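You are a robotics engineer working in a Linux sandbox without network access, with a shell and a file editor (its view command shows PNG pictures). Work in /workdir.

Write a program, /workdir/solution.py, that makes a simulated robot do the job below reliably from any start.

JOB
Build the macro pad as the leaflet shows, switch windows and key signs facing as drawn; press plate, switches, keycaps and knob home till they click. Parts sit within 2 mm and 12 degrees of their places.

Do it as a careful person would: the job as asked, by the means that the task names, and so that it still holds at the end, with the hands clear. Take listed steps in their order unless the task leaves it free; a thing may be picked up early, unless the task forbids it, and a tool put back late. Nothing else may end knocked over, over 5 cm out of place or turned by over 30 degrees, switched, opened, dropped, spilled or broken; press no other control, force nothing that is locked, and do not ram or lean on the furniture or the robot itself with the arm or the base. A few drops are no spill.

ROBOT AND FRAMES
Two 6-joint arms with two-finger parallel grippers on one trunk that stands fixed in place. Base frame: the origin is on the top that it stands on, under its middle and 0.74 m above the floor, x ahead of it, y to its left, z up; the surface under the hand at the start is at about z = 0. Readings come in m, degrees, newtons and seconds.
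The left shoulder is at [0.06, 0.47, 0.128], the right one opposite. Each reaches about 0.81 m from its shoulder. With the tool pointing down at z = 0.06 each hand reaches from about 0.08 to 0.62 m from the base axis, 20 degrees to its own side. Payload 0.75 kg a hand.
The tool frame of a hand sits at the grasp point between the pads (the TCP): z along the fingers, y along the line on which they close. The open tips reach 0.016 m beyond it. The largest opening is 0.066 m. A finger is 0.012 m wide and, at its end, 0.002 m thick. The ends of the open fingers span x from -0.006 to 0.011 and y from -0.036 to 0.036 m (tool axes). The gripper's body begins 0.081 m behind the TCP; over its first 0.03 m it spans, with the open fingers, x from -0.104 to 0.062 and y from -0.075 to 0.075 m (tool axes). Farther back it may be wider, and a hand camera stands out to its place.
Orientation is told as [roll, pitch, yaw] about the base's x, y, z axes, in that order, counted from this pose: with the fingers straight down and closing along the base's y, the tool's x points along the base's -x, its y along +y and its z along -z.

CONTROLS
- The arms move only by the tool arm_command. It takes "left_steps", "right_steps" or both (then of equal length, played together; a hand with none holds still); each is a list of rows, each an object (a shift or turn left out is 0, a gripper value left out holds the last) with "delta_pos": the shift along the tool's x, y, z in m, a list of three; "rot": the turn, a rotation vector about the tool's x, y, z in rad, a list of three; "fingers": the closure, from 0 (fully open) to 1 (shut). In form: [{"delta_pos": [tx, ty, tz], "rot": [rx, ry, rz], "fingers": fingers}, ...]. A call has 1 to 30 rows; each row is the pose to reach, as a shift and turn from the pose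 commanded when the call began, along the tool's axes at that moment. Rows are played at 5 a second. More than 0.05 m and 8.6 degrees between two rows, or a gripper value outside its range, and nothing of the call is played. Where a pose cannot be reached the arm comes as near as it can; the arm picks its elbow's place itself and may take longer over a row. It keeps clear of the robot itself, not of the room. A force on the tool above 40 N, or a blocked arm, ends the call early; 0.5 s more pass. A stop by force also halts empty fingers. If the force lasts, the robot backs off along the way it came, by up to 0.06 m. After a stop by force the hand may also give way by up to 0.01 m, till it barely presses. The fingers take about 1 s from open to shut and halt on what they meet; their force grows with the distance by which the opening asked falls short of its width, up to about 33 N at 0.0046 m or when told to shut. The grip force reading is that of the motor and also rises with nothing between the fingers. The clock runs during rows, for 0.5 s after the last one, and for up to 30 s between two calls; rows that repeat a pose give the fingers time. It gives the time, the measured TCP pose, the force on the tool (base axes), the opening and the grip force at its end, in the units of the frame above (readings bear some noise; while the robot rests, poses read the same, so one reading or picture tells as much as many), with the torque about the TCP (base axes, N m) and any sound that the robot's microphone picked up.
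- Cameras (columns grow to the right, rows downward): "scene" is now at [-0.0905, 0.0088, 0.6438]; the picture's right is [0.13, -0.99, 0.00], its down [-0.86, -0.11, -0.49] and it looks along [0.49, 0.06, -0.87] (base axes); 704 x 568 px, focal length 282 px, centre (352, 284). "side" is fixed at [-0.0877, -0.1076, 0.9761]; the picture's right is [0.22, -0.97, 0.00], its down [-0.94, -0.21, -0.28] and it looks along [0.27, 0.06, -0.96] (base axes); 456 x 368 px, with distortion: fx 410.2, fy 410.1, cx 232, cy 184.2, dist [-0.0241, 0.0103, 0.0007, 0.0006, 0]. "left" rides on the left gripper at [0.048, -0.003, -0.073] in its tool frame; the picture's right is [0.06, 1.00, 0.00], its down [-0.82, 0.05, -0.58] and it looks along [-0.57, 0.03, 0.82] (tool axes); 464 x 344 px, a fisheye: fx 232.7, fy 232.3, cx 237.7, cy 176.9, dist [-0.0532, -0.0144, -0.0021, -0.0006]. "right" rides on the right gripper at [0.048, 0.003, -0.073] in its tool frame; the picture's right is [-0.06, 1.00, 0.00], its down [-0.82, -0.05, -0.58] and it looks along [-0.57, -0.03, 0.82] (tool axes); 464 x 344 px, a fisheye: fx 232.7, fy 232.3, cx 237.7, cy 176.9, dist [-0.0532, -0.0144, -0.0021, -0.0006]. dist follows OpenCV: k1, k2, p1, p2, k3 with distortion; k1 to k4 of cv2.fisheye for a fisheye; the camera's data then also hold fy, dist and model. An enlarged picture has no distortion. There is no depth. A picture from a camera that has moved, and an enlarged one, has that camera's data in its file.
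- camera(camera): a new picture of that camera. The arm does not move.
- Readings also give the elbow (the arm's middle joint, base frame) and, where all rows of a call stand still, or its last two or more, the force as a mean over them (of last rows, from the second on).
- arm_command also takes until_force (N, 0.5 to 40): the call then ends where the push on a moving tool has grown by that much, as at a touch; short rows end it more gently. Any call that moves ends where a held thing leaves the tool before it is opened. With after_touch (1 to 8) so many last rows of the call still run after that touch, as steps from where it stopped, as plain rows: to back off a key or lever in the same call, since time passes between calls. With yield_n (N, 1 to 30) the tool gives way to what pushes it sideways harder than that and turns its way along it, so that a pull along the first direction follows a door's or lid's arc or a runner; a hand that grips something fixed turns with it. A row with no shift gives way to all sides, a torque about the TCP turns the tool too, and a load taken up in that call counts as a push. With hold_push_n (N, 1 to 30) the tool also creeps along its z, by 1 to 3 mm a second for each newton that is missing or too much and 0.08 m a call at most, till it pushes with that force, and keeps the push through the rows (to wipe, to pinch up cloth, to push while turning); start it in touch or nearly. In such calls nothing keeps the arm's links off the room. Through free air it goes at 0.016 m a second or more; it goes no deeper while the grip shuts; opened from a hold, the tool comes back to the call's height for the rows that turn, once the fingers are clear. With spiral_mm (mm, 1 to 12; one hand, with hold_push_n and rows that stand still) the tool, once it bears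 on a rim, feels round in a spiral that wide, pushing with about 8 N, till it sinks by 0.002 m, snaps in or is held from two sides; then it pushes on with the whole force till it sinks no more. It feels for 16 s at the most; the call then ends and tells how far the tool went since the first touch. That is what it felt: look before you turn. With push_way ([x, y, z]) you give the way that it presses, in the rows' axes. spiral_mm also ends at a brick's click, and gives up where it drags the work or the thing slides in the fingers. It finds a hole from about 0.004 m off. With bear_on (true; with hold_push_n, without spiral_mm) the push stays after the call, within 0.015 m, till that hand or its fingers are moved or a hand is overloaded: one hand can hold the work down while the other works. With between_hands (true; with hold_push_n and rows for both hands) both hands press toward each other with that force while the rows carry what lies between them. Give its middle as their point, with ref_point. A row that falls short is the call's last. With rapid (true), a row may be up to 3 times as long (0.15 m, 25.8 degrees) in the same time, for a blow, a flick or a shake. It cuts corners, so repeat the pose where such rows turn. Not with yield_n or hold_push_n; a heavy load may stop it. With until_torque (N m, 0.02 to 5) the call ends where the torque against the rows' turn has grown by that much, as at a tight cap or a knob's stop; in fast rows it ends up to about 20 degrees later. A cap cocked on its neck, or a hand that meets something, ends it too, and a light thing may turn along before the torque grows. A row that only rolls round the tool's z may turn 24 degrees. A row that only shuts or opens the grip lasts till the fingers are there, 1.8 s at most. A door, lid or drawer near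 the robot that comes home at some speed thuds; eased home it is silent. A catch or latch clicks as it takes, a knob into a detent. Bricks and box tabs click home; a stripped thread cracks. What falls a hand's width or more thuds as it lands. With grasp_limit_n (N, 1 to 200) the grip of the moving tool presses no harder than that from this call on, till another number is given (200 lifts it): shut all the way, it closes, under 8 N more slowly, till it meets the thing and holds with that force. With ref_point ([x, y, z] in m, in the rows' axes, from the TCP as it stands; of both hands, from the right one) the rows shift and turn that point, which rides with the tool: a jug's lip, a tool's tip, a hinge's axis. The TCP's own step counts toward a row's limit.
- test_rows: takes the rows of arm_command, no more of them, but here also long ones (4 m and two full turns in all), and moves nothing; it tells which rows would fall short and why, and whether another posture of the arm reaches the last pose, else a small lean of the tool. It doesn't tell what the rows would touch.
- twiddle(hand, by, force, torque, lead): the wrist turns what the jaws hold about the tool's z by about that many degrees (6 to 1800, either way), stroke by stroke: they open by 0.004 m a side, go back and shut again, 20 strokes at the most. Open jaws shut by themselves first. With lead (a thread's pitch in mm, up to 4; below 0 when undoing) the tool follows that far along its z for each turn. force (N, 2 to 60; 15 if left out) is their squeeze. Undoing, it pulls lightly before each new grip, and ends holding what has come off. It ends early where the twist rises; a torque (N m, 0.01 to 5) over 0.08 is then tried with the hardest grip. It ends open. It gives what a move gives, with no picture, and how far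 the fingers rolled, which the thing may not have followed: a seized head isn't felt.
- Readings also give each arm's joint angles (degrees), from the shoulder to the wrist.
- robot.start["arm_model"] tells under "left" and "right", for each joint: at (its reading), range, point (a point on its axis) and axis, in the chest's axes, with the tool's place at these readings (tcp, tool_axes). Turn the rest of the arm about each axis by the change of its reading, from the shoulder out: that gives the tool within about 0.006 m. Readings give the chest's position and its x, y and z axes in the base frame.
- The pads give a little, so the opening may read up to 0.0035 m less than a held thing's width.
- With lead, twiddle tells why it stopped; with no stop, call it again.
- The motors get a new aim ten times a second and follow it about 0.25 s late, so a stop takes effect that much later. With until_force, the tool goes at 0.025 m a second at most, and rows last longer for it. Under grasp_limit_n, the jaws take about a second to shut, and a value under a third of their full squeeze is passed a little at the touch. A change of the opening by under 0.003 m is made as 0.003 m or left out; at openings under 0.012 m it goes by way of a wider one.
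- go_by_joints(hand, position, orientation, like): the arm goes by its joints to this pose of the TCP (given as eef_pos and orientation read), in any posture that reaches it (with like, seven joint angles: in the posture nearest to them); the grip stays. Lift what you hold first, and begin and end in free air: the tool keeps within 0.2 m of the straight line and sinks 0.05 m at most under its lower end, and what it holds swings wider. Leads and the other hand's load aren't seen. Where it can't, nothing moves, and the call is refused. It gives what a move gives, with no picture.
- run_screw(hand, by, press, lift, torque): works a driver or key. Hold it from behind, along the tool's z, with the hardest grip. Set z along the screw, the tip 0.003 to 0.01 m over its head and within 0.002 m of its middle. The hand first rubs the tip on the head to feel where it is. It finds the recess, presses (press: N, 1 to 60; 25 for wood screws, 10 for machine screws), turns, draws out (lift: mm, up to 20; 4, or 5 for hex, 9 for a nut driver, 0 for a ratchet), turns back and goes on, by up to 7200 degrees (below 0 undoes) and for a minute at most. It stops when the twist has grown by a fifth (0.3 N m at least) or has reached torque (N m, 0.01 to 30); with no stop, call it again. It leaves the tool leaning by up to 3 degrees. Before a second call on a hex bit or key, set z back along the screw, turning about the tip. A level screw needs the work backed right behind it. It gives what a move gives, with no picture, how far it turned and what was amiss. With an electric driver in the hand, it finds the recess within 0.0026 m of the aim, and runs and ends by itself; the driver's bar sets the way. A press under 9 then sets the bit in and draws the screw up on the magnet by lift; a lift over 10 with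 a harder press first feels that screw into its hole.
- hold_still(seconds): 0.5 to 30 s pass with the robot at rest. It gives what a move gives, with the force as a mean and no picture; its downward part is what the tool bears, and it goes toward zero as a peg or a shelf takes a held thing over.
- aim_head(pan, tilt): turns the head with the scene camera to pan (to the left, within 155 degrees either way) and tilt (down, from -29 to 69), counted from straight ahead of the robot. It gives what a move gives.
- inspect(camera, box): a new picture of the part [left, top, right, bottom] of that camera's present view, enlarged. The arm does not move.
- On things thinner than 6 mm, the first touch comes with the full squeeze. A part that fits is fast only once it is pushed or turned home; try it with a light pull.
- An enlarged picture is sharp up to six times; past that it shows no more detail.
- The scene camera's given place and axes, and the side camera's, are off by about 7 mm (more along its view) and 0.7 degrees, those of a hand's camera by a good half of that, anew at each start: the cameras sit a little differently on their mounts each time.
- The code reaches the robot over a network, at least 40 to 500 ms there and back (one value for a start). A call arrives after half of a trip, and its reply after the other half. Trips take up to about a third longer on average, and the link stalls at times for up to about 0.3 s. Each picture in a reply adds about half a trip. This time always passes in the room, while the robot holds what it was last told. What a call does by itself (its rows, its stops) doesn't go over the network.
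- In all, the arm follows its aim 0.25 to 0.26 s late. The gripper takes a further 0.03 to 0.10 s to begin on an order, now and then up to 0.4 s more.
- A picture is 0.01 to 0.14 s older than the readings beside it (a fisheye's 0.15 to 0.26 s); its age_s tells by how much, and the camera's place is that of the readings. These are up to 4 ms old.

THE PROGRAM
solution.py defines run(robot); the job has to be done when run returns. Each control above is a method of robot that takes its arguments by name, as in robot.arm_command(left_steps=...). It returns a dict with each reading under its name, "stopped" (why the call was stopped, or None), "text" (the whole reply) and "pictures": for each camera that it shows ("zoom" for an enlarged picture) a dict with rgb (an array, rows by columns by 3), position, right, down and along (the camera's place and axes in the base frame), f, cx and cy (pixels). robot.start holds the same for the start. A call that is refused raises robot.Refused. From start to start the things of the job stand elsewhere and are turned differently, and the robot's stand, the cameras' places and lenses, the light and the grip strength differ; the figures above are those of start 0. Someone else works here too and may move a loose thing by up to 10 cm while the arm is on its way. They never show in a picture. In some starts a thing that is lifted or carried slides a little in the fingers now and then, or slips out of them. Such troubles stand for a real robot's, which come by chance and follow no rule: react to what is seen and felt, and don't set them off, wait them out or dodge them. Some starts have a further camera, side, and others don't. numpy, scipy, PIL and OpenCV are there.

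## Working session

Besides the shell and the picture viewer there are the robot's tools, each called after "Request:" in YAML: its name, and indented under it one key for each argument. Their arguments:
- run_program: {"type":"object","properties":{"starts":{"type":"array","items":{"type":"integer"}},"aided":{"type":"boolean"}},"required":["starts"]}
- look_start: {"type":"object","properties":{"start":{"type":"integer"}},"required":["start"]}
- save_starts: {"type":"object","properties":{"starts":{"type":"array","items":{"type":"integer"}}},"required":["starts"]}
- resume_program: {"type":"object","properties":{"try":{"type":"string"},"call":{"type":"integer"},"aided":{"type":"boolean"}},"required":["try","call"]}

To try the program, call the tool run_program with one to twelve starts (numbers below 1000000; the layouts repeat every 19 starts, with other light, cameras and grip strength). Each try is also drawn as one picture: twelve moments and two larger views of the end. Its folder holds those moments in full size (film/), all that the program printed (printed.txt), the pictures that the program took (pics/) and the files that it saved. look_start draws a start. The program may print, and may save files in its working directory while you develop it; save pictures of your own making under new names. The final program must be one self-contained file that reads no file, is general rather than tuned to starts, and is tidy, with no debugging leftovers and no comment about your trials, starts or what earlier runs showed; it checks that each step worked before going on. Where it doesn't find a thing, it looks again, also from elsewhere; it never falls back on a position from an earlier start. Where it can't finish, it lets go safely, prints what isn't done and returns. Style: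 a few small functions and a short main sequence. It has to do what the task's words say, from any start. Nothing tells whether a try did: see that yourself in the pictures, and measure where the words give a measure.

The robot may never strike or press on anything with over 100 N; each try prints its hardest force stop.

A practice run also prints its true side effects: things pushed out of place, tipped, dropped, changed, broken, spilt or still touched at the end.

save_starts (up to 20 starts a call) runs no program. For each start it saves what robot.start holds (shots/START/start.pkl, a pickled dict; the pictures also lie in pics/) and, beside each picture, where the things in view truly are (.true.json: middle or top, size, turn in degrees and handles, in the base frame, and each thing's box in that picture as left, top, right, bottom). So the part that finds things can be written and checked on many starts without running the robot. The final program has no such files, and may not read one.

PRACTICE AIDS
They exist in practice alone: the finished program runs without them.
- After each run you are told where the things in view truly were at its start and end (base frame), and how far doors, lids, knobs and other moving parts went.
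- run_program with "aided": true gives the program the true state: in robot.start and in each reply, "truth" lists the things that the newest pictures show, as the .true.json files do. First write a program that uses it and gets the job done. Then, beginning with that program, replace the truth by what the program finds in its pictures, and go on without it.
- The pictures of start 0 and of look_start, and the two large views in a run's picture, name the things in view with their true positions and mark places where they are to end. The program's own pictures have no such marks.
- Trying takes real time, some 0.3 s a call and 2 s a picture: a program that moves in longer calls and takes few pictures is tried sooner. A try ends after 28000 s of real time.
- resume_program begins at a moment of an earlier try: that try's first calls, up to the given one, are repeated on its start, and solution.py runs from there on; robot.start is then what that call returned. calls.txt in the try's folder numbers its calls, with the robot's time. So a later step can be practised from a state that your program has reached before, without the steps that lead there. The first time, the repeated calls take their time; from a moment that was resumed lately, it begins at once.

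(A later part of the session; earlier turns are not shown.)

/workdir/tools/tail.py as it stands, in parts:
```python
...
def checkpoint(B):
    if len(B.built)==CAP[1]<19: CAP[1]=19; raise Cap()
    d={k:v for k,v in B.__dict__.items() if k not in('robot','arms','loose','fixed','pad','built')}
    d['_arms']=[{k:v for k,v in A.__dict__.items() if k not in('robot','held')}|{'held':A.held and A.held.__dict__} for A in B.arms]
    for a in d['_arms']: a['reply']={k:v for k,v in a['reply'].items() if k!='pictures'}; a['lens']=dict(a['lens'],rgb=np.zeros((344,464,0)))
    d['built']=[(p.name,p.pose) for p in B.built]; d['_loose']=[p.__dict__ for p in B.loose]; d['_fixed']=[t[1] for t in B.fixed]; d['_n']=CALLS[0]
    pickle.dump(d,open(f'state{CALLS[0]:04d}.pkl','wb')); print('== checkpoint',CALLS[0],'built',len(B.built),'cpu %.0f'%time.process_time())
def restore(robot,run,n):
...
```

Request:
run_program:
  starts: [76,83,84,87,88,89,93,98,99,101,110,94]

```text
start 76: the program ran to its end; ended at 2089 s after 1516 calls; force stops 0; side effects: none; picture: runs/047_start76/film.png
truly, at the start (base frame, m): green circuit board middle [0.156, 0.258, 0.023], turned 112.0 degrees; brass switch plate middle [0.3, 0.195, 0.018], turned -90.0 degrees; red pad switch middle [0.388, 0.081, 0.007], turned 179.0 degrees; red pad switch middle [0.304, -0.082, 0.019], turned -60.0 degrees; red pad switch middle [0.329, -0.151, 0.018], turned -150.0 degrees; red pad switch middle [0.386, -0.21, 0.008], turned 122.0 degrees; blue pad switch middle [0.362, -0.088, 0.019], turned 176.0 degrees; blue pad switch middle [0.28, -0.199, 0.018], turned 88.0 degrees; blue pad switch middle [0.362, -0.201, 0.019], turned -164.0 degrees; blue pad switch middle [0.299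, -0.26, 0.021], turned -90.0 degrees; white pad keycap middle [0.226, -0.226, 0.016], turned -61.0 degrees; green pad keycap middle [0.073, -0.126, 0.006], turned -41.0 degrees; teal pad keycap middle [0.235, -0.331, 0.006], turned -178.0 degrees; purple pad keycap middle [0.106, -0.231, 0.006], turned -118.0 degrees; red pad keycap middle [0.199, -0.332, 0.006], turned -97.0 degrees; yellow pad keycap middle [0.118, -0.025, 0.006], turned -68.0 degrees
truly, at the end (base frame, m): green circuit board middle [0.24, 0.001, 0.033], turned -90.0 degrees; brass switch plate middle [0.24, 0.001, 0.028], turned -90.0 degrees; red pad switch middle [0.231, 0.005, 0.03], turned -90.0 degrees; red pad switch middle [0.23, 0.062, 0.03], turned -90.0 degrees; red pad switch middle [0.23, 0.043, 0.03], turned -90.0 degrees; red pad switch middle [0.231, 0.024, 0.03], turned -90.0 degrees; blue pad switch middle [0.231, -0.042, 0.03], turned -89.0 degrees; blue pad switch middle [0.25, -0.042, 0.03], turned -90.0 degrees; blue pad switch middle [0.231, -0.023, 0.03], turned -90.0 degrees; blue pad switch middle [0.231, -0.061, 0.03], turned -90.0 degrees; white pad keycap middle [0.23, 0.062, 0.041], turned -90.0 degrees; green pad keycap middle [0.23, 0.043, 0.041], turned -90.0 degrees; teal pad keycap middle [0.231, 0.024, 0.041], turned -89.0 degrees; purple pad keycap middle [0.231, 0.005, 0.041], turned -90.0 degrees; red pad keycap middle [0.231, -0.023, 0.041], turned -91.0 degrees; yellow pad keycap middle [0.231, -0.042, 0.041], turned -89.0 degrees
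Done 19 calls 1513 cpu 420

start 83: the program ran to its end; ended at 1820 s after 1373 calls; force stops 0; side effects: none; picture: runs/047_start83/film.png
truly, at the start (base frame, m): green circuit board middle [0.205, 0.258, 0.023], turned -33.0 degrees; brass switch plate middle [0.35, 0.245, 0.018], turned -90.0 degrees; red pad switch middle [0.348, -0.019, 0.019], turned 140.0 degrees; red pad switch middle [0.43, -0.122, 0.008], turned 39.0 degrees; red pad switch middle [0.373, 0.079, 0.019], turned -134.0 degrees; red pad switch middle [0.399, -0.276, 0.008], turned -91.0 degrees; blue pad switch middle [0.382, -0.124, 0.018], turned 93.0 degrees; blue pad switch middle [0.433, -0.159, 0.009], turned 28.0 degrees; blue pad switch middle [0.401, -0.035, 0.019], turned -164.0 degrees; blue pad switch middle [0.299, -0.283, 0.008], turned -168.0 degrees; white pad keycap middle [0.052, -0.119, 0.006], turned 24.0 degrees; green pad keycap middle [0.204, -0.156, 0.016], turned -8.0 degrees; teal pad keycap middle [0.194, -0.328, 0.006], turned 47.0 degrees; purple pad keycap middle [0.209, 0.127, 0.016], turned 4.0 degrees; red pad keycap middle [0.244, -0.221, 0.016], turned 162.0 degrees; yellow pad keycap middle [0.198, 0.084, 0.016], turned 79.0 degrees
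truly, at the end (base frame, m): green circuit board middle [0.289, 0.051, 0.033], turned -90.0 degrees; brass switch plate middle [0.289, 0.05, 0.028], turned -90.0 degrees; red pad switch middle [0.28, 0.112, 0.03], turned -90.0 degrees; red pad switch middle [0.28, 0.055, 0.03], turned -90.0 degrees; red pad switch middle [0.28, 0.093, 0.03], turned -90.0 degrees; red pad switch middle [0.28, 0.074, 0.03], turned -90.0 degrees; blue pad switch middle [0.299, 0.007, 0.03], turned -90.0 degrees; blue pad switch middle [0.28, 0.007, 0.03], turned -90.0 degrees; blue pad switch middle [0.28, 0.026, 0.03], turned -90.0 degrees; blue pad switch middle [0.28, -0.012, 0.03], turned -90.0 degrees; white pad keycap middle [0.28, 0.112, 0.041], turned -90.0 degrees; green pad keycap middle [0.28, 0.093, 0.041], turned -90.0 degrees; teal pad keycap middle [0.28, 0.074, 0.041], turned -90.0 degrees; purple pad keycap middle [0.28, 0.055, 0.041], turned -90.0 degrees; red pad keycap middle [0.28, 0.026, 0.041], turned -90.0 degrees; yellow pad keycap middle [0.28, 0.007, 0.041], turned -90.0 degrees
Done 19 calls 1371 cpu 405

start 84: the program ran to its end; ended at 3316 s after 1900 calls; force stops 2, the hardest at 42 N; side effects: none; picture: runs/047_start84/film.png
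truly, at the start (base frame, m): green circuit board middle [0.243, 0.217, 0.026], turned 29.0 degrees; brass switch plate middle [0.35, 0.245, 0.018], turned -90.0 degrees; red pad switch middle [0.453, -0.116, 0.007], turned -128.0 degrees; red pad switch middle [0.418, 0.048, 0.019], turned -23.0 degrees; red pad switch middle [0.35, 0.048, 0.019], turned 174.0 degrees; red pad switch middle [0.366, -0.206, 0.018], turned -164.0 degrees; blue pad switch middle [0.453, 0.111, 0.007], turned -132.0 degrees; blue pad switch middle [0.411, -0.019, 0.019], turned -23.0 degrees; blue pad switch middle [0.387, -0.05, 0.018], turned -163.0 degrees; blue pad switch middle [0.311, -0.179, 0.019], turned 173.0 degrees; white pad keycap middle [0.212, 0.11, 0.016], turned -37.0 degrees; green pad keycap middle [0.107, -0.014, 0.006], turned -34.0 degrees; teal pad keycap middle [0.26, -0.238, 0.016], turned 178.0 degrees; purple pad keycap middle [0.132, -0.083, 0.006], turned 83.0 degrees; red pad keycap middle [0.087, -0.204, 0.006], turned 153.0 degrees; yellow pad keycap middle [0.159, 0.036, 0.006], turned -7.0 degrees
truly, at the end (base frame, m): green circuit board middle [0.289, 0.051, 0.033], turned -90.0 degrees; brass switch plate middle [0.29, 0.05, 0.028], turned -90.0 degrees; red pad switch middle [0.28, 0.074, 0.03], turned -90.0 degrees; red pad switch middle [0.28, 0.112, 0.03], turned -90.0 degrees; red pad switch middle [0.28, 0.093, 0.03], turned -90.0 degrees; red pad switch middle [0.28, 0.055, 0.03], turned -90.0 degrees; blue pad switch middle [0.299, 0.007, 0.03], turned -90.0 degrees; blue pad switch middle [0.28, 0.007, 0.03], turned -90.0 degrees; blue pad switch middle [0.28, -0.012, 0.03], turned -90.0 degrees; blue pad switch middle [0.28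, 0.026, 0.03], turned -90.0 degrees; white pad keycap middle [0.28, 0.112, 0.041], turned -90.0 degrees; green pad keycap middle [0.28, 0.093, 0.041], turned -90.0 degrees; teal pad keycap middle [0.28, 0.074, 0.041], turned -90.0 degrees; purple pad keycap middle [0.28, 0.055, 0.041], turned -91.0 degrees; red pad keycap middle [0.28, 0.026, 0.041], turned -89.0 degrees; yellow pad keycap middle [0.28, 0.007, 0.041], turned -92.0 degrees
Done 19 calls 1896 cpu 543

start 87: the program ran to its end; ended at 1887 s after 1399 calls; force stops 0; side effects: none; picture: runs/047_start87/film.png
truly, at the start (base frame, m): green circuit board middle [0.218, 0.224, 0.027], turned 119.0 degrees; brass switch plate middle [0.3, 0.195, 0.018], turned -90.0 degrees; red pad switch middle [0.31, 0.018, 0.019], turned 130.0 degrees; red pad switch middle [0.369, -0.162, 0.019], turned 176.0 degrees; red pad switch middle [0.359, 0.024, 0.019], turned 92.0 degrees; red pad switch middle [0.266, -0.254, 0.019], turned -49.0 degrees; blue pad switch middle [0.384, 0.162, 0.009], turned -58.0 degrees; blue pad switch middle [0.314, -0.095, 0.019], turned 124.0 degrees; blue pad switch middle [0.278, -0.159, 0.018], turned -120.0 degrees; blue pad switch middle [0.255, -0.194, 0.019], turned -146.0 degrees; white pad keycap middle [-0.001, -0.12, 0.006], turned -38.0 degrees; green pad keycap middle [0.057, -0.067, 0.006], turned -106.0 degrees; teal pad keycap middle [0.247, -0.314, 0.006], turned -153.0 degrees; purple pad keycap middle [0.114, 0.045, 0.006], turned -29.0 degrees; red pad keycap middle [0.191, -0.257, 0.016], turned -174.0 degrees; yellow pad keycap middle [0.147, 0.07, 0.016], turned -150.0 degrees
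truly, at the end (base frame, m): green circuit board middle [0.24, 0.0, 0.033], turned -90.0 degrees; brass switch plate middle [0.24, -0.001, 0.028], turned -90.0 degrees; red pad switch middle [0.23, 0.061, 0.03], turned -90.0 degrees; red pad switch middle [0.23, 0.023, 0.03], turned -90.0 degrees; red pad switch middle [0.23, 0.004, 0.03], turned -90.0 degrees; red pad switch middle [0.23, 0.042, 0.03], turned -90.0 degrees; blue pad switch middle [0.231, -0.063, 0.03], turned -90.0 degrees; blue pad switch middle [0.231, -0.024, 0.03], turned -90.0 degrees; blue pad switch middle [0.25, -0.043, 0.03], turned -90.0 degrees; blue pad switch middle [0.231, -0.043, 0.03], turned -90.0 degrees; white pad keycap middle [0.23, 0.061, 0.041], turned -90.0 degrees; green pad keycap middle [0.23, 0.042, 0.041], turned -90.0 degrees; teal pad keycap middle [0.23, 0.023, 0.041], turned -89.0 degrees; purple pad keycap middle [0.23, 0.004, 0.041], turned -90.0 degrees; red pad keycap middle [0.231, -0.024, 0.041], turned -90.0 degrees; yellow pad keycap middle [0.231, -0.043, 0.041], turned -90.0 degrees
Done 19 calls 1397 cpu 368

start 88: the program ran to its end; ended at 5228 s after 3008 calls; force stops 0; side effects: none; picture: runs/047_start88/film.png
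truly, at the start (base frame, m): green circuit board middle [0.202, 0.242, 0.021], turned 116.0 degrees; brass switch plate middle [0.35, 0.195, 0.018], turned -90.0 degrees; red pad switch middle [0.438, 0.092, 0.007], turned 3.0 degrees; red pad switch middle [0.417, -0.055, 0.019], turned -17.0 degrees; red pad switch middle [0.349, 0.037, 0.019], turned -155.0 degrees; red pad switch middle [0.455, -0.287, 0.007], turned -178.0 degrees; blue pad switch middle [0.357, -0.064, 0.019], turned 139.0 degrees; blue pad switch middle [0.344, -0.03, 0.019], turned -114.0 degrees; blue pad switch middle [0.435, 0.034, 0.009], turned -173.0 degrees; blue pad switch middle [0.361, -0.285, 0.019], turned -33.0 degrees; white pad keycap middle [0.228, -0.124, 0.016], turned 88.0 degrees; green pad keycap middle [0.214, -0.029, 0.016], turned -61.0 degrees; teal pad keycap middle [0.142, -0.325, 0.006], turned -120.0 degrees; purple pad keycap middle [0.203, 0.131, 0.016], turned -44.0 degrees; red pad keycap middle [0.183, -0.277, 0.012], turned -42.0 degrees; yellow pad keycap middle [0.192, -0.196, 0.016], turned 122.0 degrees
truly, at the end (base frame, m): green circuit board middle [0.289, 0.0, 0.033], turned -90.0 degrees; brass switch plate middle [0.289, 0.0, 0.028], turned -90.0 degrees; red pad switch middle [0.28, 0.005, 0.03], turned -90.0 degrees; red pad switch middle [0.28, 0.043, 0.03], turned -90.0 degrees; red pad switch middle [0.28, 0.062, 0.03], turned -90.0 degrees; red pad switch middle [0.28, 0.024, 0.03], turned -90.0 degrees; blue pad switch middle [0.28, -0.024, 0.03], turned -90.0 degrees; blue pad switch middle [0.28, -0.043, 0.03], turned -90.0 degrees; blue pad switch middle [0.28, -0.062, 0.03], turned -90.0 degrees; blue pad switch middle [0.299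, -0.043, 0.03], turned -90.0 degrees; white pad keycap middle [0.28, 0.062, 0.041], turned -90.0 degrees; green pad keycap middle [0.28, 0.043, 0.041], turned -90.0 degrees; teal pad keycap middle [0.28, 0.024, 0.041], turned -90.0 degrees; purple pad keycap middle [0.28, 0.005, 0.041], turned -91.0 degrees; red pad keycap middle [0.28, -0.024, 0.041], turned -90.0 degrees; yellow pad keycap middle [0.28, -0.043, 0.041], turned -90.0 degrees
Ended 17 calls 3001 cpu 1874

start 89: the program ran to its end; ended at 2263 s after 1443 calls; force stops 0; side effects: none; picture: runs/047_start89/film.png
truly, at the start (base frame, m): green circuit board middle [0.158, 0.268, 0.023], turned 158.0 degrees; brass switch plate middle [0.3, 0.195, 0.018], turned -90.0 degrees; red pad switch middle [0.331, -0.179, 0.019], turned -46.0 degrees; red pad switch middle [0.34, -0.09, 0.019], turned -159.0 degrees; red pad switch middle [0.361, -0.025, 0.019], turned 155.0 degrees; red pad switch middle [0.329, -0.283, 0.019], turned 163.0 degrees; blue pad switch middle [0.327, -0.006, 0.019], turned 151.0 degrees; blue pad switch middle [0.298, -0.102, 0.019], turned -15.0 degrees; blue pad switch middle [0.274, -0.155, 0.017], turned -144.0 degrees; blue pad switch middle [0.275, -0.258, 0.019], turned -168.0 degrees; white pad keycap middle [0.175, -0.018, 0.016], turned 83.0 degrees; green pad keycap middle [0.237, -0.216, 0.016], turned -96.0 degrees; teal pad keycap middle [0.096, -0.345, 0.006], turned 173.0 degrees; purple pad keycap middle [0.146, 0.117, 0.016], turned 42.0 degrees; red pad keycap middle [0.201, -0.329, 0.006], turned 84.0 degrees; yellow pad keycap middle [0.148, -0.072, 0.016], turned -9.0 degrees
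truly, at the end (base frame, m): green circuit board middle [0.24, 0.001, 0.033], turned -90.0 degrees; brass switch plate middle [0.24, 0.0, 0.028], turned -90.0 degrees; red pad switch middle [0.23, 0.005, 0.03], turned -90.0 degrees; red pad switch middle [0.23, 0.062, 0.03], turned -90.0 degrees; red pad switch middle [0.23, 0.043, 0.03], turned -90.0 degrees; red pad switch middle [0.23, 0.024, 0.03], turned -90.0 degrees; blue pad switch middle [0.23, -0.024, 0.03], turned -90.0 degrees; blue pad switch middle [0.23, -0.043, 0.03], turned -90.0 degrees; blue pad switch middle [0.23, -0.062, 0.03], turned -90.0 degrees; blue pad switch middle [0.249, -0.043, 0.03], turned -90.0 degrees; white pad keycap middle [0.23, 0.062, 0.041], turned -90.0 degrees; green pad keycap middle [0.23, 0.043, 0.041], turned -89.0 degrees; teal pad keycap middle [0.23, 0.024, 0.041], turned -90.0 degrees; purple pad keycap middle [0.23, 0.005, 0.041], turned -90.0 degrees; red pad keycap middle [0.23, -0.024, 0.041], turned -90.0 degrees; yellow pad keycap middle [0.23, -0.043, 0.041], turned -89.0 degrees
Done 19 calls 1441 cpu 583

start 93: the program ran to its end; ended at 1824 s after 1354 calls; force stops 0; side effects: none; picture: runs/047_start93/film.png
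truly, at the start (base frame, m): green circuit board middle [0.089, 0.223, 0.021], turned 177.0 degrees; brass switch plate middle [0.25, 0.245, 0.018], turned -90.0 degrees; red pad switch middle [0.314, -0.029, 0.019], turned 171.0 degrees; red pad switch middle [0.228, -0.152, 0.019], turned -167.0 degrees; red pad switch middle [0.269, -0.055, 0.018], turned 132.0 degrees; red pad switch middle [0.293, -0.175, 0.024], turned 91.0 degrees; blue pad switch middle [0.332, 0.034, 0.009], turned 75.0 degrees; blue pad switch middle [0.249, -0.122, 0.021], turned -90.0 degrees; blue pad switch middle [0.335, 0.108, 0.009], turned 24.0 degrees; blue pad switch middle [0.248, -0.249, 0.008], turned 180.0 degrees; white pad keycap middle [0.118, 0.02, 0.016], turned -134.0 degrees; green pad keycap middle [0.09, -0.042, 0.016], turned -143.0 degrees; teal pad keycap middle [0.072, -0.26, 0.006], turned 15.0 degrees; purple pad keycap middle [0.193, 0.206, 0.016], turned -26.0 degrees; red pad keycap middle [0.12, -0.296, 0.006], turned 137.0 degrees; yellow pad keycap middle [0.102, 0.091, 0.016], turned 39.0 degrees
truly, at the end (base frame, m): green circuit board middle [0.19, 0.051, 0.033], turned -90.0 degrees; brass switch plate middle [0.19, 0.051, 0.028], turned -90.0 degrees; red pad switch middle [0.18, 0.112, 0.03], turned -90.0 degrees; red pad switch middle [0.18, 0.093, 0.03], turned -90.0 degrees; red pad switch middle [0.18, 0.055, 0.03], turned -90.0 degrees; red pad switch middle [0.18, 0.074, 0.03], turned -90.0 degrees; blue pad switch middle [0.18, 0.027, 0.03], turned -90.0 degrees; blue pad switch middle [0.199, 0.008, 0.03], turned -90.0 degrees; blue pad switch middle [0.18, -0.011, 0.03], turned -89.0 degrees; blue pad switch middle [0.18, 0.008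, 0.03], turned -90.0 degrees; white pad keycap middle [0.18, 0.112, 0.041], turned -90.0 degrees; green pad keycap middle [0.18, 0.093, 0.041], turned -91.0 degrees; teal pad keycap middle [0.18, 0.074, 0.041], turned -90.0 degrees; purple pad keycap middle [0.18, 0.056, 0.041], turned -90.0 degrees; red pad keycap middle [0.18, 0.027, 0.041], turned -90.0 degrees; yellow pad keycap middle [0.18, 0.008, 0.041], turned -90.0 degrees
Done 19 calls 1352 cpu 378

start 98: the program ran to its end; ended at 1629 s after 1232 calls; force stops 1, the hardest at 41 N; side effects: none; picture: runs/047_start98/film.png
truly, at the start (base frame, m): green circuit board middle [0.145, 0.184, 0.021], turned -174.0 degrees; brass switch plate middle [0.3, 0.195, 0.018], turned -90.0 degrees; red pad switch middle [0.383, 0.008, 0.009], turned 61.0 degrees; red pad switch middle [0.364, -0.111, 0.019], turned -164.0 degrees; red pad switch middle [0.417, -0.157, 0.008], turned 151.0 degrees; red pad switch middle [0.38, -0.292, 0.009], turned 179.0 degrees; blue pad switch middle [0.316, -0.13, 0.019], turned -90.0 degrees; blue pad switch middle [0.331, 0.036, 0.019], turned 50.0 degrees; blue pad switch middle [0.316, -0.039, 0.019], turned 141.0 degrees; blue pad switch middle [0.268, -0.235, 0.019], turned 2.0 degrees; white pad keycap middle [0.145, -0.162, 0.016], turned -19.0 degrees; green pad keycap middle [0.225, -0.185, 0.016], turned -153.0 degrees; teal pad keycap middle [0.107, -0.267, 0.006], turned -90.0 degrees; purple pad keycap middle [0.109, -0.115, 0.006], turned -135.0 degrees; red pad keycap middle [0.224, -0.258, 0.016], turned 144.0 degrees; yellow pad keycap middle [-0.005, -0.074, 0.006], turned 40.0 degrees
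truly, at the end (base frame, m): green circuit board middle [0.239, -0.001, 0.033], turned -90.0 degrees; brass switch plate middle [0.239, 0.0, 0.028], turned -90.0 degrees; red pad switch middle [0.23, 0.024, 0.03], turned -90.0 degrees; red pad switch middle [0.23, 0.043, 0.03], turned -90.0 degrees; red pad switch middle [0.23, 0.005, 0.03], turned -90.0 degrees; red pad switch middle [0.23, 0.062, 0.03], turned -90.0 degrees; blue pad switch middle [0.249, -0.043, 0.03], turned -90.0 degrees; blue pad switch middle [0.23, -0.043, 0.03], turned -90.0 degrees; blue pad switch middle [0.23, -0.024, 0.03], turned -90.0 degrees; blue pad switch middle [0.23, -0.062, 0.03], turned -90.0 degrees; white pad keycap middle [0.23, 0.062, 0.041], turned -90.0 degrees; green pad keycap middle [0.23, 0.043, 0.041], turned -90.0 degrees; teal pad keycap middle [0.23, 0.024, 0.041], turned -90.0 degrees; purple pad keycap middle [0.23, 0.005, 0.041], turned -90.0 degrees; red pad keycap middle [0.23, -0.024, 0.041], turned -90.0 degrees; yellow pad keycap middle [0.23, -0.043, 0.041], turned -90.0 degrees
Done 19 calls 1229 cpu 345

start 99: the program ran to its end; ended at 2868 s after 1828 calls; force stops 0; side effects: none; picture: runs/047_start99/film.png
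truly, at the start (base frame, m): green circuit board middle [0.184, 0.246, 0.021], turned 13.0 degrees; brass switch plate middle [0.35, 0.295, 0.018], turned -90.0 degrees; red pad switch middle [0.374, 0.008, 0.019], turned -147.0 degrees; red pad switch middle [0.323, -0.04, 0.018], turned 109.0 degrees; red pad switch middle [0.367, 0.139, 0.019], turned 57.0 degrees; red pad switch middle [0.374, -0.151, 0.017], turned 99.0 degrees; blue pad switch middle [0.437, 0.021, 0.009], turned -147.0 degrees; blue pad switch middle [0.436, -0.047, 0.008], turned 156.0 degrees; blue pad switch middle [0.454, -0.05, 0.007], turned -22.0 degrees; blue pad switch middle [0.367, -0.127, 0.017], turned 92.0 degrees; white pad keycap middle [0.161, -0.132, 0.006], turned -170.0 degrees; green pad keycap middle [0.241, -0.119, 0.016], turned 98.0 degrees; teal pad keycap middle [0.291, -0.176, 0.016], turned 41.0 degrees; purple pad keycap middle [0.291, -0.137, 0.016], turned 143.0 degrees; red pad keycap middle [0.199, -0.238, 0.006], turned 160.0 degrees; yellow pad keycap middle [0.129, 0.028, 0.006], turned -89.0 degrees
truly, at the end (base frame, m): green circuit board middle [0.289, 0.101, 0.033], turned -90.0 degrees; brass switch plate middle [0.289, 0.101, 0.028], turned -90.0 degrees; red pad switch middle [0.28, 0.144, 0.03], turned -90.0 degrees; red pad switch middle [0.28, 0.124, 0.03], turned -90.0 degrees; red pad switch middle [0.28, 0.163, 0.03], turned -90.0 degrees; red pad switch middle [0.28, 0.105, 0.03], turned -90.0 degrees; blue pad switch middle [0.28, 0.058, 0.03], turned -90.0 degrees; blue pad switch middle [0.28, 0.077, 0.03], turned -90.0 degrees; blue pad switch middle [0.28, 0.039, 0.03], turned -90.0 degrees; blue pad switch middle [0.299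, 0.058, 0.03], turned -90.0 degrees; white pad keycap middle [0.28, 0.163, 0.041], turned -90.0 degrees; green pad keycap middle [0.28, 0.144, 0.041], turned -90.0 degrees; teal pad keycap middle [0.28, 0.124, 0.041], turned -90.0 degrees; purple pad keycap middle [0.28, 0.105, 0.041], turned -92.0 degrees; red pad keycap middle [0.28, 0.077, 0.041], turned -90.0 degrees; yellow pad keycap middle [0.28, 0.058, 0.041], turned -90.0 degrees
Done 19 calls 1823 cpu 797

start 101: the program ran to its end; ended at 2454 s after 1555 calls; force stops 0; side effects: none; picture: runs/047_start101/film.png
truly, at the start (base frame, m): green circuit board middle [0.257, 0.332, 0.028], turned 22.0 degrees; brass switch plate middle [0.35, 0.295, 0.018], turned -90.0 degrees; red pad switch middle [0.329, -0.03, 0.019], turned -108.0 degrees; red pad switch middle [0.431, 0.114, 0.008], turned -82.0 degrees; red pad switch middle [0.393, -0.116, 0.021], turned -90.0 degrees; red pad switch middle [0.456, -0.144, 0.008], turned -113.0 degrees; blue pad switch middle [0.356, 0.032, 0.019], turned 47.0 degrees; blue pad switch middle [0.349, -0.072, 0.021], turned -90.0 degrees; blue pad switch middle [0.396, -0.003, 0.019], turned -72.0 degrees; blue pad switch middle [0.305, -0.111, 0.019], turned 123.0 degrees; white pad keycap middle [0.115, -0.141, 0.006], turned 136.0 degrees; green pad keycap middle [0.24, -0.061, 0.016], turned -1.0 degrees; teal pad keycap middle [0.172, -0.221, 0.006], turned 174.0 degrees; purple pad keycap middle [0.212, 0.048, 0.016], turned -92.0 degrees; red pad keycap middle [0.267, -0.219, 0.006], turned 180.0 degrees; yellow pad keycap middle [0.209, 0.17, 0.016], turned 6.0 degrees
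truly, at the end (base frame, m): green circuit board middle [0.29, 0.1, 0.033], turned -90.0 degrees; brass switch plate middle [0.29, 0.1, 0.028], turned -90.0 degrees; red pad switch middle [0.28, 0.162, 0.03], turned -90.0 degrees; red pad switch middle [0.28, 0.105, 0.03], turned -90.0 degrees; red pad switch middle [0.28, 0.143, 0.03], turned -90.0 degrees; red pad switch middle [0.28, 0.124, 0.03], turned -90.0 degrees; blue pad switch middle [0.281, 0.076, 0.03], turned -90.0 degrees; blue pad switch middle [0.3, 0.057, 0.03], turned -90.0 degrees; blue pad switch middle [0.281, 0.038, 0.03], turned -90.0 degrees; blue pad switch middle [0.281, 0.057, 0.03], turned -90.0 degrees; white pad keycap middle [0.28, 0.162, 0.041], turned -90.0 degrees; green pad keycap middle [0.28, 0.143, 0.041], turned -89.0 degrees; teal pad keycap middle [0.28, 0.124, 0.041], turned -90.0 degrees; purple pad keycap middle [0.28, 0.105, 0.041], turned -90.0 degrees; red pad keycap middle [0.281, 0.076, 0.041], turned -89.0 degrees; yellow pad keycap middle [0.281, 0.057, 0.041], turned -89.0 degrees
Done 19 calls 1550 cpu 509

start 110: the program ran to its end; ended at 2056 s after 1280 calls; force stops 1, the hardest at 42 N; side effects: none; picture: runs/047_start110/film.png
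truly, at the start (base frame, m): green circuit board middle [0.265, 0.229, 0.027], turned 51.0 degrees; brass switch plate middle [0.35, 0.195, 0.018], turned -90.0 degrees; red pad switch middle [0.388, 0.088, 0.019], turned -25.0 degrees; red pad switch middle [0.325, -0.181, 0.018], turned 99.0 degrees; red pad switch middle [0.45, -0.177, 0.008], turned -34.0 degrees; red pad switch middle [0.41, -0.253, 0.018], turned 152.0 degrees; blue pad switch middle [0.419, -0.096, 0.019], turned -65.0 degrees; blue pad switch middle [0.411, -0.063, 0.019], turned -21.0 degrees; blue pad switch middle [0.359, -0.059, 0.019], turned 78.0 degrees; blue pad switch middle [0.33, -0.228, 0.019], turned 44.0 degrees; white pad keycap middle [0.222, -0.062, 0.016], turned -82.0 degrees; green pad keycap middle [0.216, -0.105, 0.016], turned 53.0 degrees; teal pad keycap middle [0.206, -0.271, 0.016], turned 154.0 degrees; purple pad keycap middle [0.274, -0.2, 0.016], turned 94.0 degrees; red pad keycap middle [0.161, -0.316, 0.006], turned 72.0 degrees; yellow pad keycap middle [0.162, -0.113, 0.006], turned -143.0 degrees
truly, at the end (base frame, m): green circuit board middle [0.29, 0.001, 0.033], turned -90.0 degrees; brass switch plate middle [0.29, 0.0, 0.028], turned -90.0 degrees; red pad switch middle [0.28, 0.062, 0.03], turned -90.0 degrees; red pad switch middle [0.28, 0.005, 0.03], turned -90.0 degrees; red pad switch middle [0.28, 0.024, 0.03], turned -89.0 degrees; red pad switch middle [0.28, 0.043, 0.03], turned -90.0 degrees; blue pad switch middle [0.28, -0.043, 0.03], turned -90.0 degrees; blue pad switch middle [0.28, -0.062, 0.03], turned -90.0 degrees; blue pad switch middle [0.299, -0.043, 0.03], turned -90.0 degrees; blue pad switch middle [0.28, -0.024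, 0.03], turned -90.0 degrees; white pad keycap middle [0.28, 0.062, 0.041], turned -90.0 degrees; green pad keycap middle [0.28, 0.043, 0.041], turned -90.0 degrees; teal pad keycap middle [0.28, 0.024, 0.041], turned -91.0 degrees; purple pad keycap middle [0.28, 0.005, 0.041], turned -90.0 degrees; red pad keycap middle [0.28, -0.024, 0.041], turned -90.0 degrees; yellow pad keycap middle [0.28, -0.043, 0.041], turned -90.0 degrees
Done 19 calls 1276 cpu 411

start 94: the program ran to its end; ended at 1853 s after 1389 calls; force stops 0; side effects: none; picture: runs/047_start94/film.png
truly, at the start (base frame, m): green circuit board middle [0.226, 0.229, 0.025], turned -14.0 degrees; brass switch plate middle [0.35, 0.245, 0.018], turned -90.0 degrees; red pad switch middle [0.433, -0.043, 0.009], turned -60.0 degrees; red pad switch middle [0.44, -0.135, 0.009], turned 100.0 degrees; red pad switch middle [0.374, -0.078, 0.018], turned 173.0 degrees; red pad switch middle [0.432, -0.24, 0.008], turned 0.0 degrees; blue pad switch middle [0.368, 0.025, 0.019], turned -106.0 degrees; blue pad switch middle [0.343, -0.048, 0.018], turned -88.0 degrees; blue pad switch middle [0.415, 0.04, 0.019], turned -114.0 degrees; blue pad switch middle [0.327, -0.239, 0.019], turned 139.0 degrees; white pad keycap middle [0.272, -0.166, 0.016], turned -67.0 degrees; green pad keycap middle [0.116, -0.04, 0.006], turned -101.0 degrees; teal pad keycap middle [0.051, -0.208, 0.006], turned 100.0 degrees; purple pad keycap middle [0.228, 0.017, 0.016], turned 10.0 degrees; red pad keycap middle [0.202, -0.311, 0.006], turned -113.0 degrees; yellow pad keycap middle [0.201, -0.134, 0.016], turned 146.0 degrees
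truly, at the end (base frame, m): green circuit board middle [0.29, 0.051, 0.033], turned -90.0 degrees; brass switch plate middle [0.29, 0.05, 0.028], turned -90.0 degrees; red pad switch middle [0.28, 0.112, 0.03], turned -90.0 degrees; red pad switch middle [0.28, 0.074, 0.03], turned -90.0 degrees; red pad switch middle [0.28, 0.055, 0.03], turned -90.0 degrees; red pad switch middle [0.28, 0.093, 0.03], turned -90.0 degrees; blue pad switch middle [0.28, 0.027, 0.03], turned -90.0 degrees; blue pad switch middle [0.299, 0.008, 0.03], turned -90.0 degrees; blue pad switch middle [0.28, -0.011, 0.03], turned -90.0 degrees; blue pad switch middle [0.28, 0.008, 0.03], turned -90.0 degrees; white pad keycap middle [0.28, 0.112, 0.041], turned -90.0 degrees; green pad keycap middle [0.28, 0.093, 0.041], turned -90.0 degrees; teal pad keycap middle [0.28, 0.074, 0.041], turned -90.0 degrees; purple pad keycap middle [0.28, 0.055, 0.041], turned -90.0 degrees; red pad keycap middle [0.28, 0.027, 0.041], turned -90.0 degrees; yellow pad keycap middle [0.28, 0.008, 0.041], turned -90.0 degrees
Done 19 calls 1386 cpu 447
```

```bash
cd /workdir; grep "checkpoint" runs/047_start88/log.txt | tr '\n' ';' | sed 's/== checkpoint//g'; echo; grep -n "pink" runs/047_start88/log.txt | grep -v "^[0-9]*:survey" | cut -c1-170 | head -60; grep survey runs/047_start88/log.txt | cut -c1-400 | tail -12
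```

```text
 58 built 0 cpu 70; 206 built 1 cpu 312; 273 built 2 cpu 343; 310 built 3 cpu 355; 358 built 4 cpu 365; 445 built 5 cpu 387; 573 built 6 cpu 420; 629 built 7 cpu 435; 702 built 8 cpu 450; 793 built 9 cpu 472; 854 built 10 cpu 523; 1199 built 11 cpu 648; 1244 built 12 cpu 659; 1307 built 13 cpu 672; 1367 built 14 cpu 684; 1420 built 15 cpu 694; 1463 built 16 cpu 702; 1528 built 17 cpu 710; 3001 built 17 cpu 1874;
525:=== step 17 pink cap attempt 0 call 1528
526:    1537 left scan [-51. -58. -14.] pink cap 0.66 [-52. -59. -14.] t1;
534:pink cap: it has shifted in the fingers
535:=== step 17 pink cap attempt 1 call 1557
539:    1579 right scan [  0.  80. -14.] pink cap 0.77 [ -1.  79. -14.] t2;
547:pink cap: stopped (right hand): the held thing left the tool; the commanded pose is now the measured one
548:=== step 17 pink cap attempt 2 call 1594
658:pink cap: it is nowhere within reach
659:=== step 17 pink cap attempt 3 call 2297
764:pink cap: it is nowhere within reach
765:=== step 17 pink cap attempt 4 call 2988
survey plate 0.85 [-195.   59.]; teal cap 0.84 [ 325. -148.]; green cap 0.81 [ 29. -75.]; yellow cap 0.81 [196. -97.]; orange cap 0.80 [ 140. -183.]; red switch 0.77 [287. 166.]; blue switch 0.76 [64. 68.]; purple cap 0.75 [-131.  -86.]; blue switch 0.73 [285.  72.]; red switch 0.71 [ 55. 129.]; red switch 0.70 [-37.  60.]; blue switch 0.69 [-34. 147.]; red switch 0.66 [-92. 150.]; blue switch 0.6
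survey plate 0.85 [-195.   59.]; teal cap 0.84 [ 325. -148.]; green cap 0.81 [ 29. -75.]; yellow cap 0.81 [196. -97.]; orange cap 0.80 [ 140. -183.]; red switch 0.77 [287. 166.]; blue switch 0.76 [64. 68.]; purple cap 0.75 [-131.  -86.]; blue switch 0.74 [285.  72.]; red switch 0.72 [-37.  60.]; red switch 0.72 [ 55. 128.]; blue switch 0.69 [-34. 147.]; blue switch 0.66 [30. 55.]; red cap 0.66 [ 2
survey plate 0.85 [-195.   60.]; teal cap 0.84 [ 325. -148.]; green cap 0.81 [ 29. -75.]; yellow cap 0.81 [196. -97.]; orange cap 0.80 [ 140. -183.]; red switch 0.77 [287. 166.]; blue switch 0.76 [64. 68.]; purple cap 0.76 [-131.  -86.]; blue switch 0.73 [285.  72.]; red switch 0.71 [-37.  60.]; red switch 0.71 [ 55. 129.]; blue switch 0.70 [-92. 150.]; blue switch 0.68 [-34. 147.]; blue switch 0.
survey plate 0.85 [-195.   59.]; teal cap 0.84 [ 325. -148.]; green cap 0.81 [ 29. -75.]; yellow cap 0.81 [196. -97.]; orange cap 0.80 [ 140. -183.]; red switch 0.76 [287. 166.]; blue switch 0.76 [64. 68.]; purple cap 0.75 [-131.  -86.]; blue switch 0.74 [285.  72.]; red switch 0.71 [ 55. 129.]; red switch 0.71 [-37.  60.]; blue switch 0.69 [-34. 147.]; blue switch 0.66 [30. 55.]; red cap 0.65 [ 2
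survey plate 0.85 [-195.   59.]; board 0.83 [-242.  -87.]; teal cap 0.84 [ 325. -148.]; green cap 0.81 [ 29. -75.]; yellow cap 0.81 [196. -97.]; orange cap 0.80 [ 140. -183.]; red switch 0.77 [287. 166.]; purple cap 0.75 [-131.  -86.]; blue switch 0.75 [64. 68.]; blue switch 0.74 [285.  72.]; red switch 0.72 [-37.  60.]; red switch 0.71 [ 55. 129.]; blue switch 0.69 [-34. 147.]; blue switch 0.67 [
survey teal cap 0.84 [ 325. -148.]; yellow cap 0.81 [196. -97.]; green cap 0.81 [ 29. -75.]; orange cap 0.80 [ 140. -183.]; purple cap 0.75 [-131.  -86.]; blue switch 0.73 [285.  72.]; red cap 0.65 [ 277. -107.]; white cap 0.63 [124. -62.]; pink cap 0.57 [-51. -58.]; knob 0.40 [153. 128.]; knob 0.39 [259.  97.]; knob 0.32 [149. 262.]; knob 0.32 [-146.  -47.];
survey knob 0.43 [259.  97.]; knob 0.40 [154. 128.]; knob 0.34 [-147.  -49.]; knob 0.32 [149. 262.];
survey knob 0.40 [153. 128.]; knob 0.39 [259.  97.]; knob 0.34 [-147.  -49.]; knob 0.32 [148. 253.];
survey knob 0.41 [259.  97.]; knob 0.39 [153. 128.]; knob 0.34 [-146.  -48.]; knob 0.32 [148. 250.];
survey knob 0.41 [153. 128.]; knob 0.40 [259.  97.]; knob 0.34 [-146.  -48.];
survey knob 0.40 [153. 128.]; knob 0.39 [259.  97.]; knob 0.33 [-146.  -48.]; knob 0.32 [148. 249.];
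```

View /workdir/runs/047_start88/film.png

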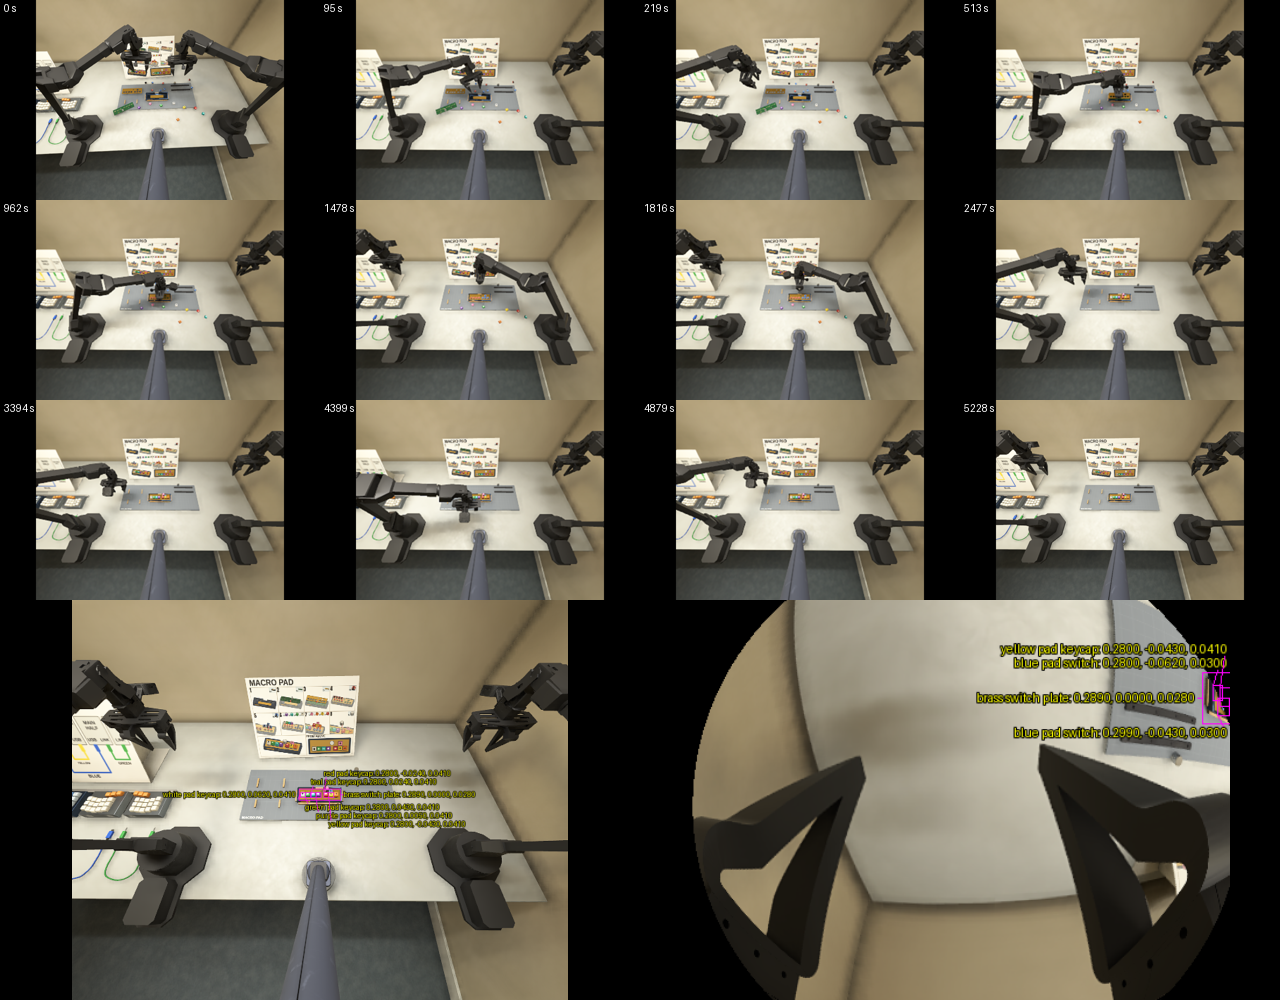

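```bash
cd /workdir; sed -n 525,570p runs/047_start88/log.txt | cut -c1-170; echo; sed -n 58,100p <(grep -v "^survey" runs/047_start88/log.txt | tail -n +1) >/dev/null; sed -n 10,45p runs/047_start88/log.txt | cut -c1-150; cp runs/047_start88/end.png /tmp/b.png; ls runs/047_start88/v15[89]*.jpg runs/047_start88/v16[0-3]*.jpg
```

```text
=== step 17 pink cap attempt 0 call 1528
    1537 left scan [-51. -58. -14.] pink cap 0.66 [-52. -59. -14.] t1;
    1537 grip 5 left  lean 1 in part 0
    1543 again [ 0.63  0.17  0.18 -0.88 -0.54  0.06] 0.63 t1
    1543 grip 1 left  lean 1 in part 0
      settled 1 [-0.3  -0.   -0.21  0.23 -0.11  0.12]
    miss [-0.27  0.22 -0.14] [0.1 0.7 0.6]
    1551 held [-0.1  -0.79  0.83 -0.2   0.2   0.16] 0.76 w 16.4
    1557 held [-0.23 -0.65  0.95  3.05 -0.27 -0.07] 0.76 w 16.4
pink cap: it has shifted in the fingers
=== step 17 pink cap attempt 1 call 1557
    1559 set down [  0.    80.   -19.44   0.    -0.    90.  ] tilt 0
    1566 landed tip [ -3.62  78.73 -16.56] F [ 0.3 -0.6  0.4] w 16.4 t 2402 stopped in row 3 (left hand): F; the commanded pos
    miss [-2.14  1.26 -2.4 ]
    1579 right scan [  0.  80. -14.] pink cap 0.77 [ -1.  79. -14.] t2;
    1579 grip 2 right  lean 2 in part 0
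    1583 again [ 0.22  0.4   1.22 -1.32 -1.59  0.28] 0.74 t1
    1583 grip 1 right  lean 1 in part 0
      settled 1 [-0.49  0.24 -0.22 -0.01 -0.05 -0.04]
    miss [-0.66 -0.13  0.5 ] [ 0.  -1.9  0.3]
    1591 held [-0.6   0.52  0.14  2.09 -0.23  0.3 ] 0.73 w 16.4
   STOP 1594 go_by_joints stopped (right hand): the held thing left the tool
pink cap: stopped (right hand): the held thing left the tool; the commanded pose is now the measured one
=== step 17 pink cap attempt 2 call 1594
    1600 pad [ 0.31 -0.05  0.   -0.07] 0.78
    1600 seated [-5.59 -0.01 -3.64 -0.22  0.02  0.23] off 6.7 0.32 clicks 0
    1603 right scan [39. 13. 12.]
    1612 left scan [-55.   0.   6.]
    1616 left scan [0. 0. 6.]
    1624 right scan [55.  0.  6.]
survey knob 0.43 [259.  97.]; knob 0.40 [154. 128.]; knob 0.34 [-147.  -49.]; knob 0.32 [149. 262.];
    1642 right scan [259.  97. -10.]
    1649 right scan [154. 128. -12.] knob 0.38 [153. 127. -12.] t0;
    1657 left scan [-147.  -49.   -5.]
    1661 left scan [-138.   62.   -5.]
    1665 left scan [-243.   61.   -4.]
survey knob 0.40 [153. 128.]; knob 0.39 [259.  97.]; knob 0.34 [-147.  -49.]; knob 0.32 [148. 253.];
    1683 right scan [153. 128. -12.] knob 0.47 [152. 126. -12.] t0;
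    1690 right scan [259.  97. -10.] knob 0.36 [258. 104.  -6.] t0;
    1698 left scan [-147.  -49.   -5.]
    1707 right scan [148. 253. -22.]
    1715 left scan [-140.   41.   -4.]
    1719 left scan [-138.   62.   -5.]
    1723 left scan [-267.  -98.  -12.]
    1728 left scan [-245.   40.   -4.]
    1736 right scan [ 275. -100.  -10.]

    fingers [-2.56  1.04  3.99] 0.96
    jig [-3.72 -6.9  -3.48 -3.93  1.66  3.21] 0.80
    jig [ 1.77 -0.86  1.81 -0.3  -0.51  0.02] 0.80
    jig [-0.18  1.19  0.03 -0.07  0.03 -0.18] 0.82
    jig [-0.37 -0.9   0.21 -0.64  0.36  0.28] 0.81
    jig [ 1.57 -0.79  0.15 -0.76 -0.67 -0.05] 0.72
    jig [ 0.31  1.81  0.37  0.2  -0.55 -0.01] 0.81
== checkpoint 58 built 0 cpu 70
=== step 0 board attempt 0 call 58
    62 left scan [-62. -50.  -6.]
    65 left scan [-62. -50.  -6.]
survey plate 0.85 [-195.   59.]; teal cap 0.84 [ 325. -148.]; green cap 0.81 [ 29. -75.]; yellow cap 0.81 [196. -97.]; orange cap 0.80 [ 140. -183.]; 
    82 left scan [-61. -54.   0.]
survey plate 0.85 [-195.   60.]; teal cap 0.84 [ 325. -148.]; green cap 0.81 [ 29. -75.]; yellow cap 0.81 [196. -97.]; orange cap 0.80 [ 140. -183.]; 
    99 left scan [-62. -53.  -7.]
    103 left scan [ 0.  0. -4.] board 0.72 [-15. -16.  -8.] t5;
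    103 grip 11 left  lean 5 in part 0
    108 again [-1.38 -4.98  9.29  3.47 -5.62  7.23] 0.43 t6
board: it is not where it was seen
=== step 0 board attempt 1 call 108
    114 left scan [-15. -16.  -8.]
    117 left scan [-15. -16.  -8.]
survey plate 0.85 [-195.   59.]; teal cap 0.84 [ 325. -148.]; green cap 0.81 [ 29. -75.]; yellow cap 0.81 [196. -97.]; orange cap 0.80 [ 140. -183.]; 
    134 left scan [-62. -52.  -8.]
survey plate 0.85 [-195.   59.]; board 0.83 [-242.  -87.]; teal cap 0.84 [ 325. -148.]; green cap 0.81 [ 29. -75.]; yellow cap 0.81 [196. -97.]; orang
    151 left scan [-242.  -87.   -9.] board 0.75 [-241.  -91.   -9.] t3;
    151 grip 9 left  lean 3 in part 0
    156 again [ 0.29  0.55 -0.56 -2.05  0.25  0.28] 0.84 t1
    156 grip 1 left  lean 1 in part 0
      settled 1 [ 0.38 -0.46  0.46  0.06  0.22  0.06]
    miss [-0.18  1.34  0.7 ] [-1.5  1.1  0.3]
    164 held [ 0.09  0.05  0.63 -1.72  0.53  0.58] 0.76 w 4.4
    172 pad [-2.32  0.65  0.05  0.31] 0.77
    176 held [-0.29 -0.05  1.09 -0.1   0.66  0.19] 0.89 w 4.4
      settled 11 [-0.33 -0.38 -0.21  0.08 -0.07 -0.05]
    199 reach tip [ 8.88 13.31  9.51] F [-1.   3.4 -0.3] w 4.4 t 416 stopped in row 6 (left hand): F; the commanded pos
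runs/047_start88/v1583_0.jpg
runs/047_start88/v1591_0.jpg
runs/047_start88/v1600_0.jpg
runs/047_start88/v1600_1.jpg
runs/047_start88/v1603_0.jpg
runs/047_start88/v1612_0.jpg
runs/047_start88/v1616_0.jpg
runs/047_start88/v1624_0.jpg
```

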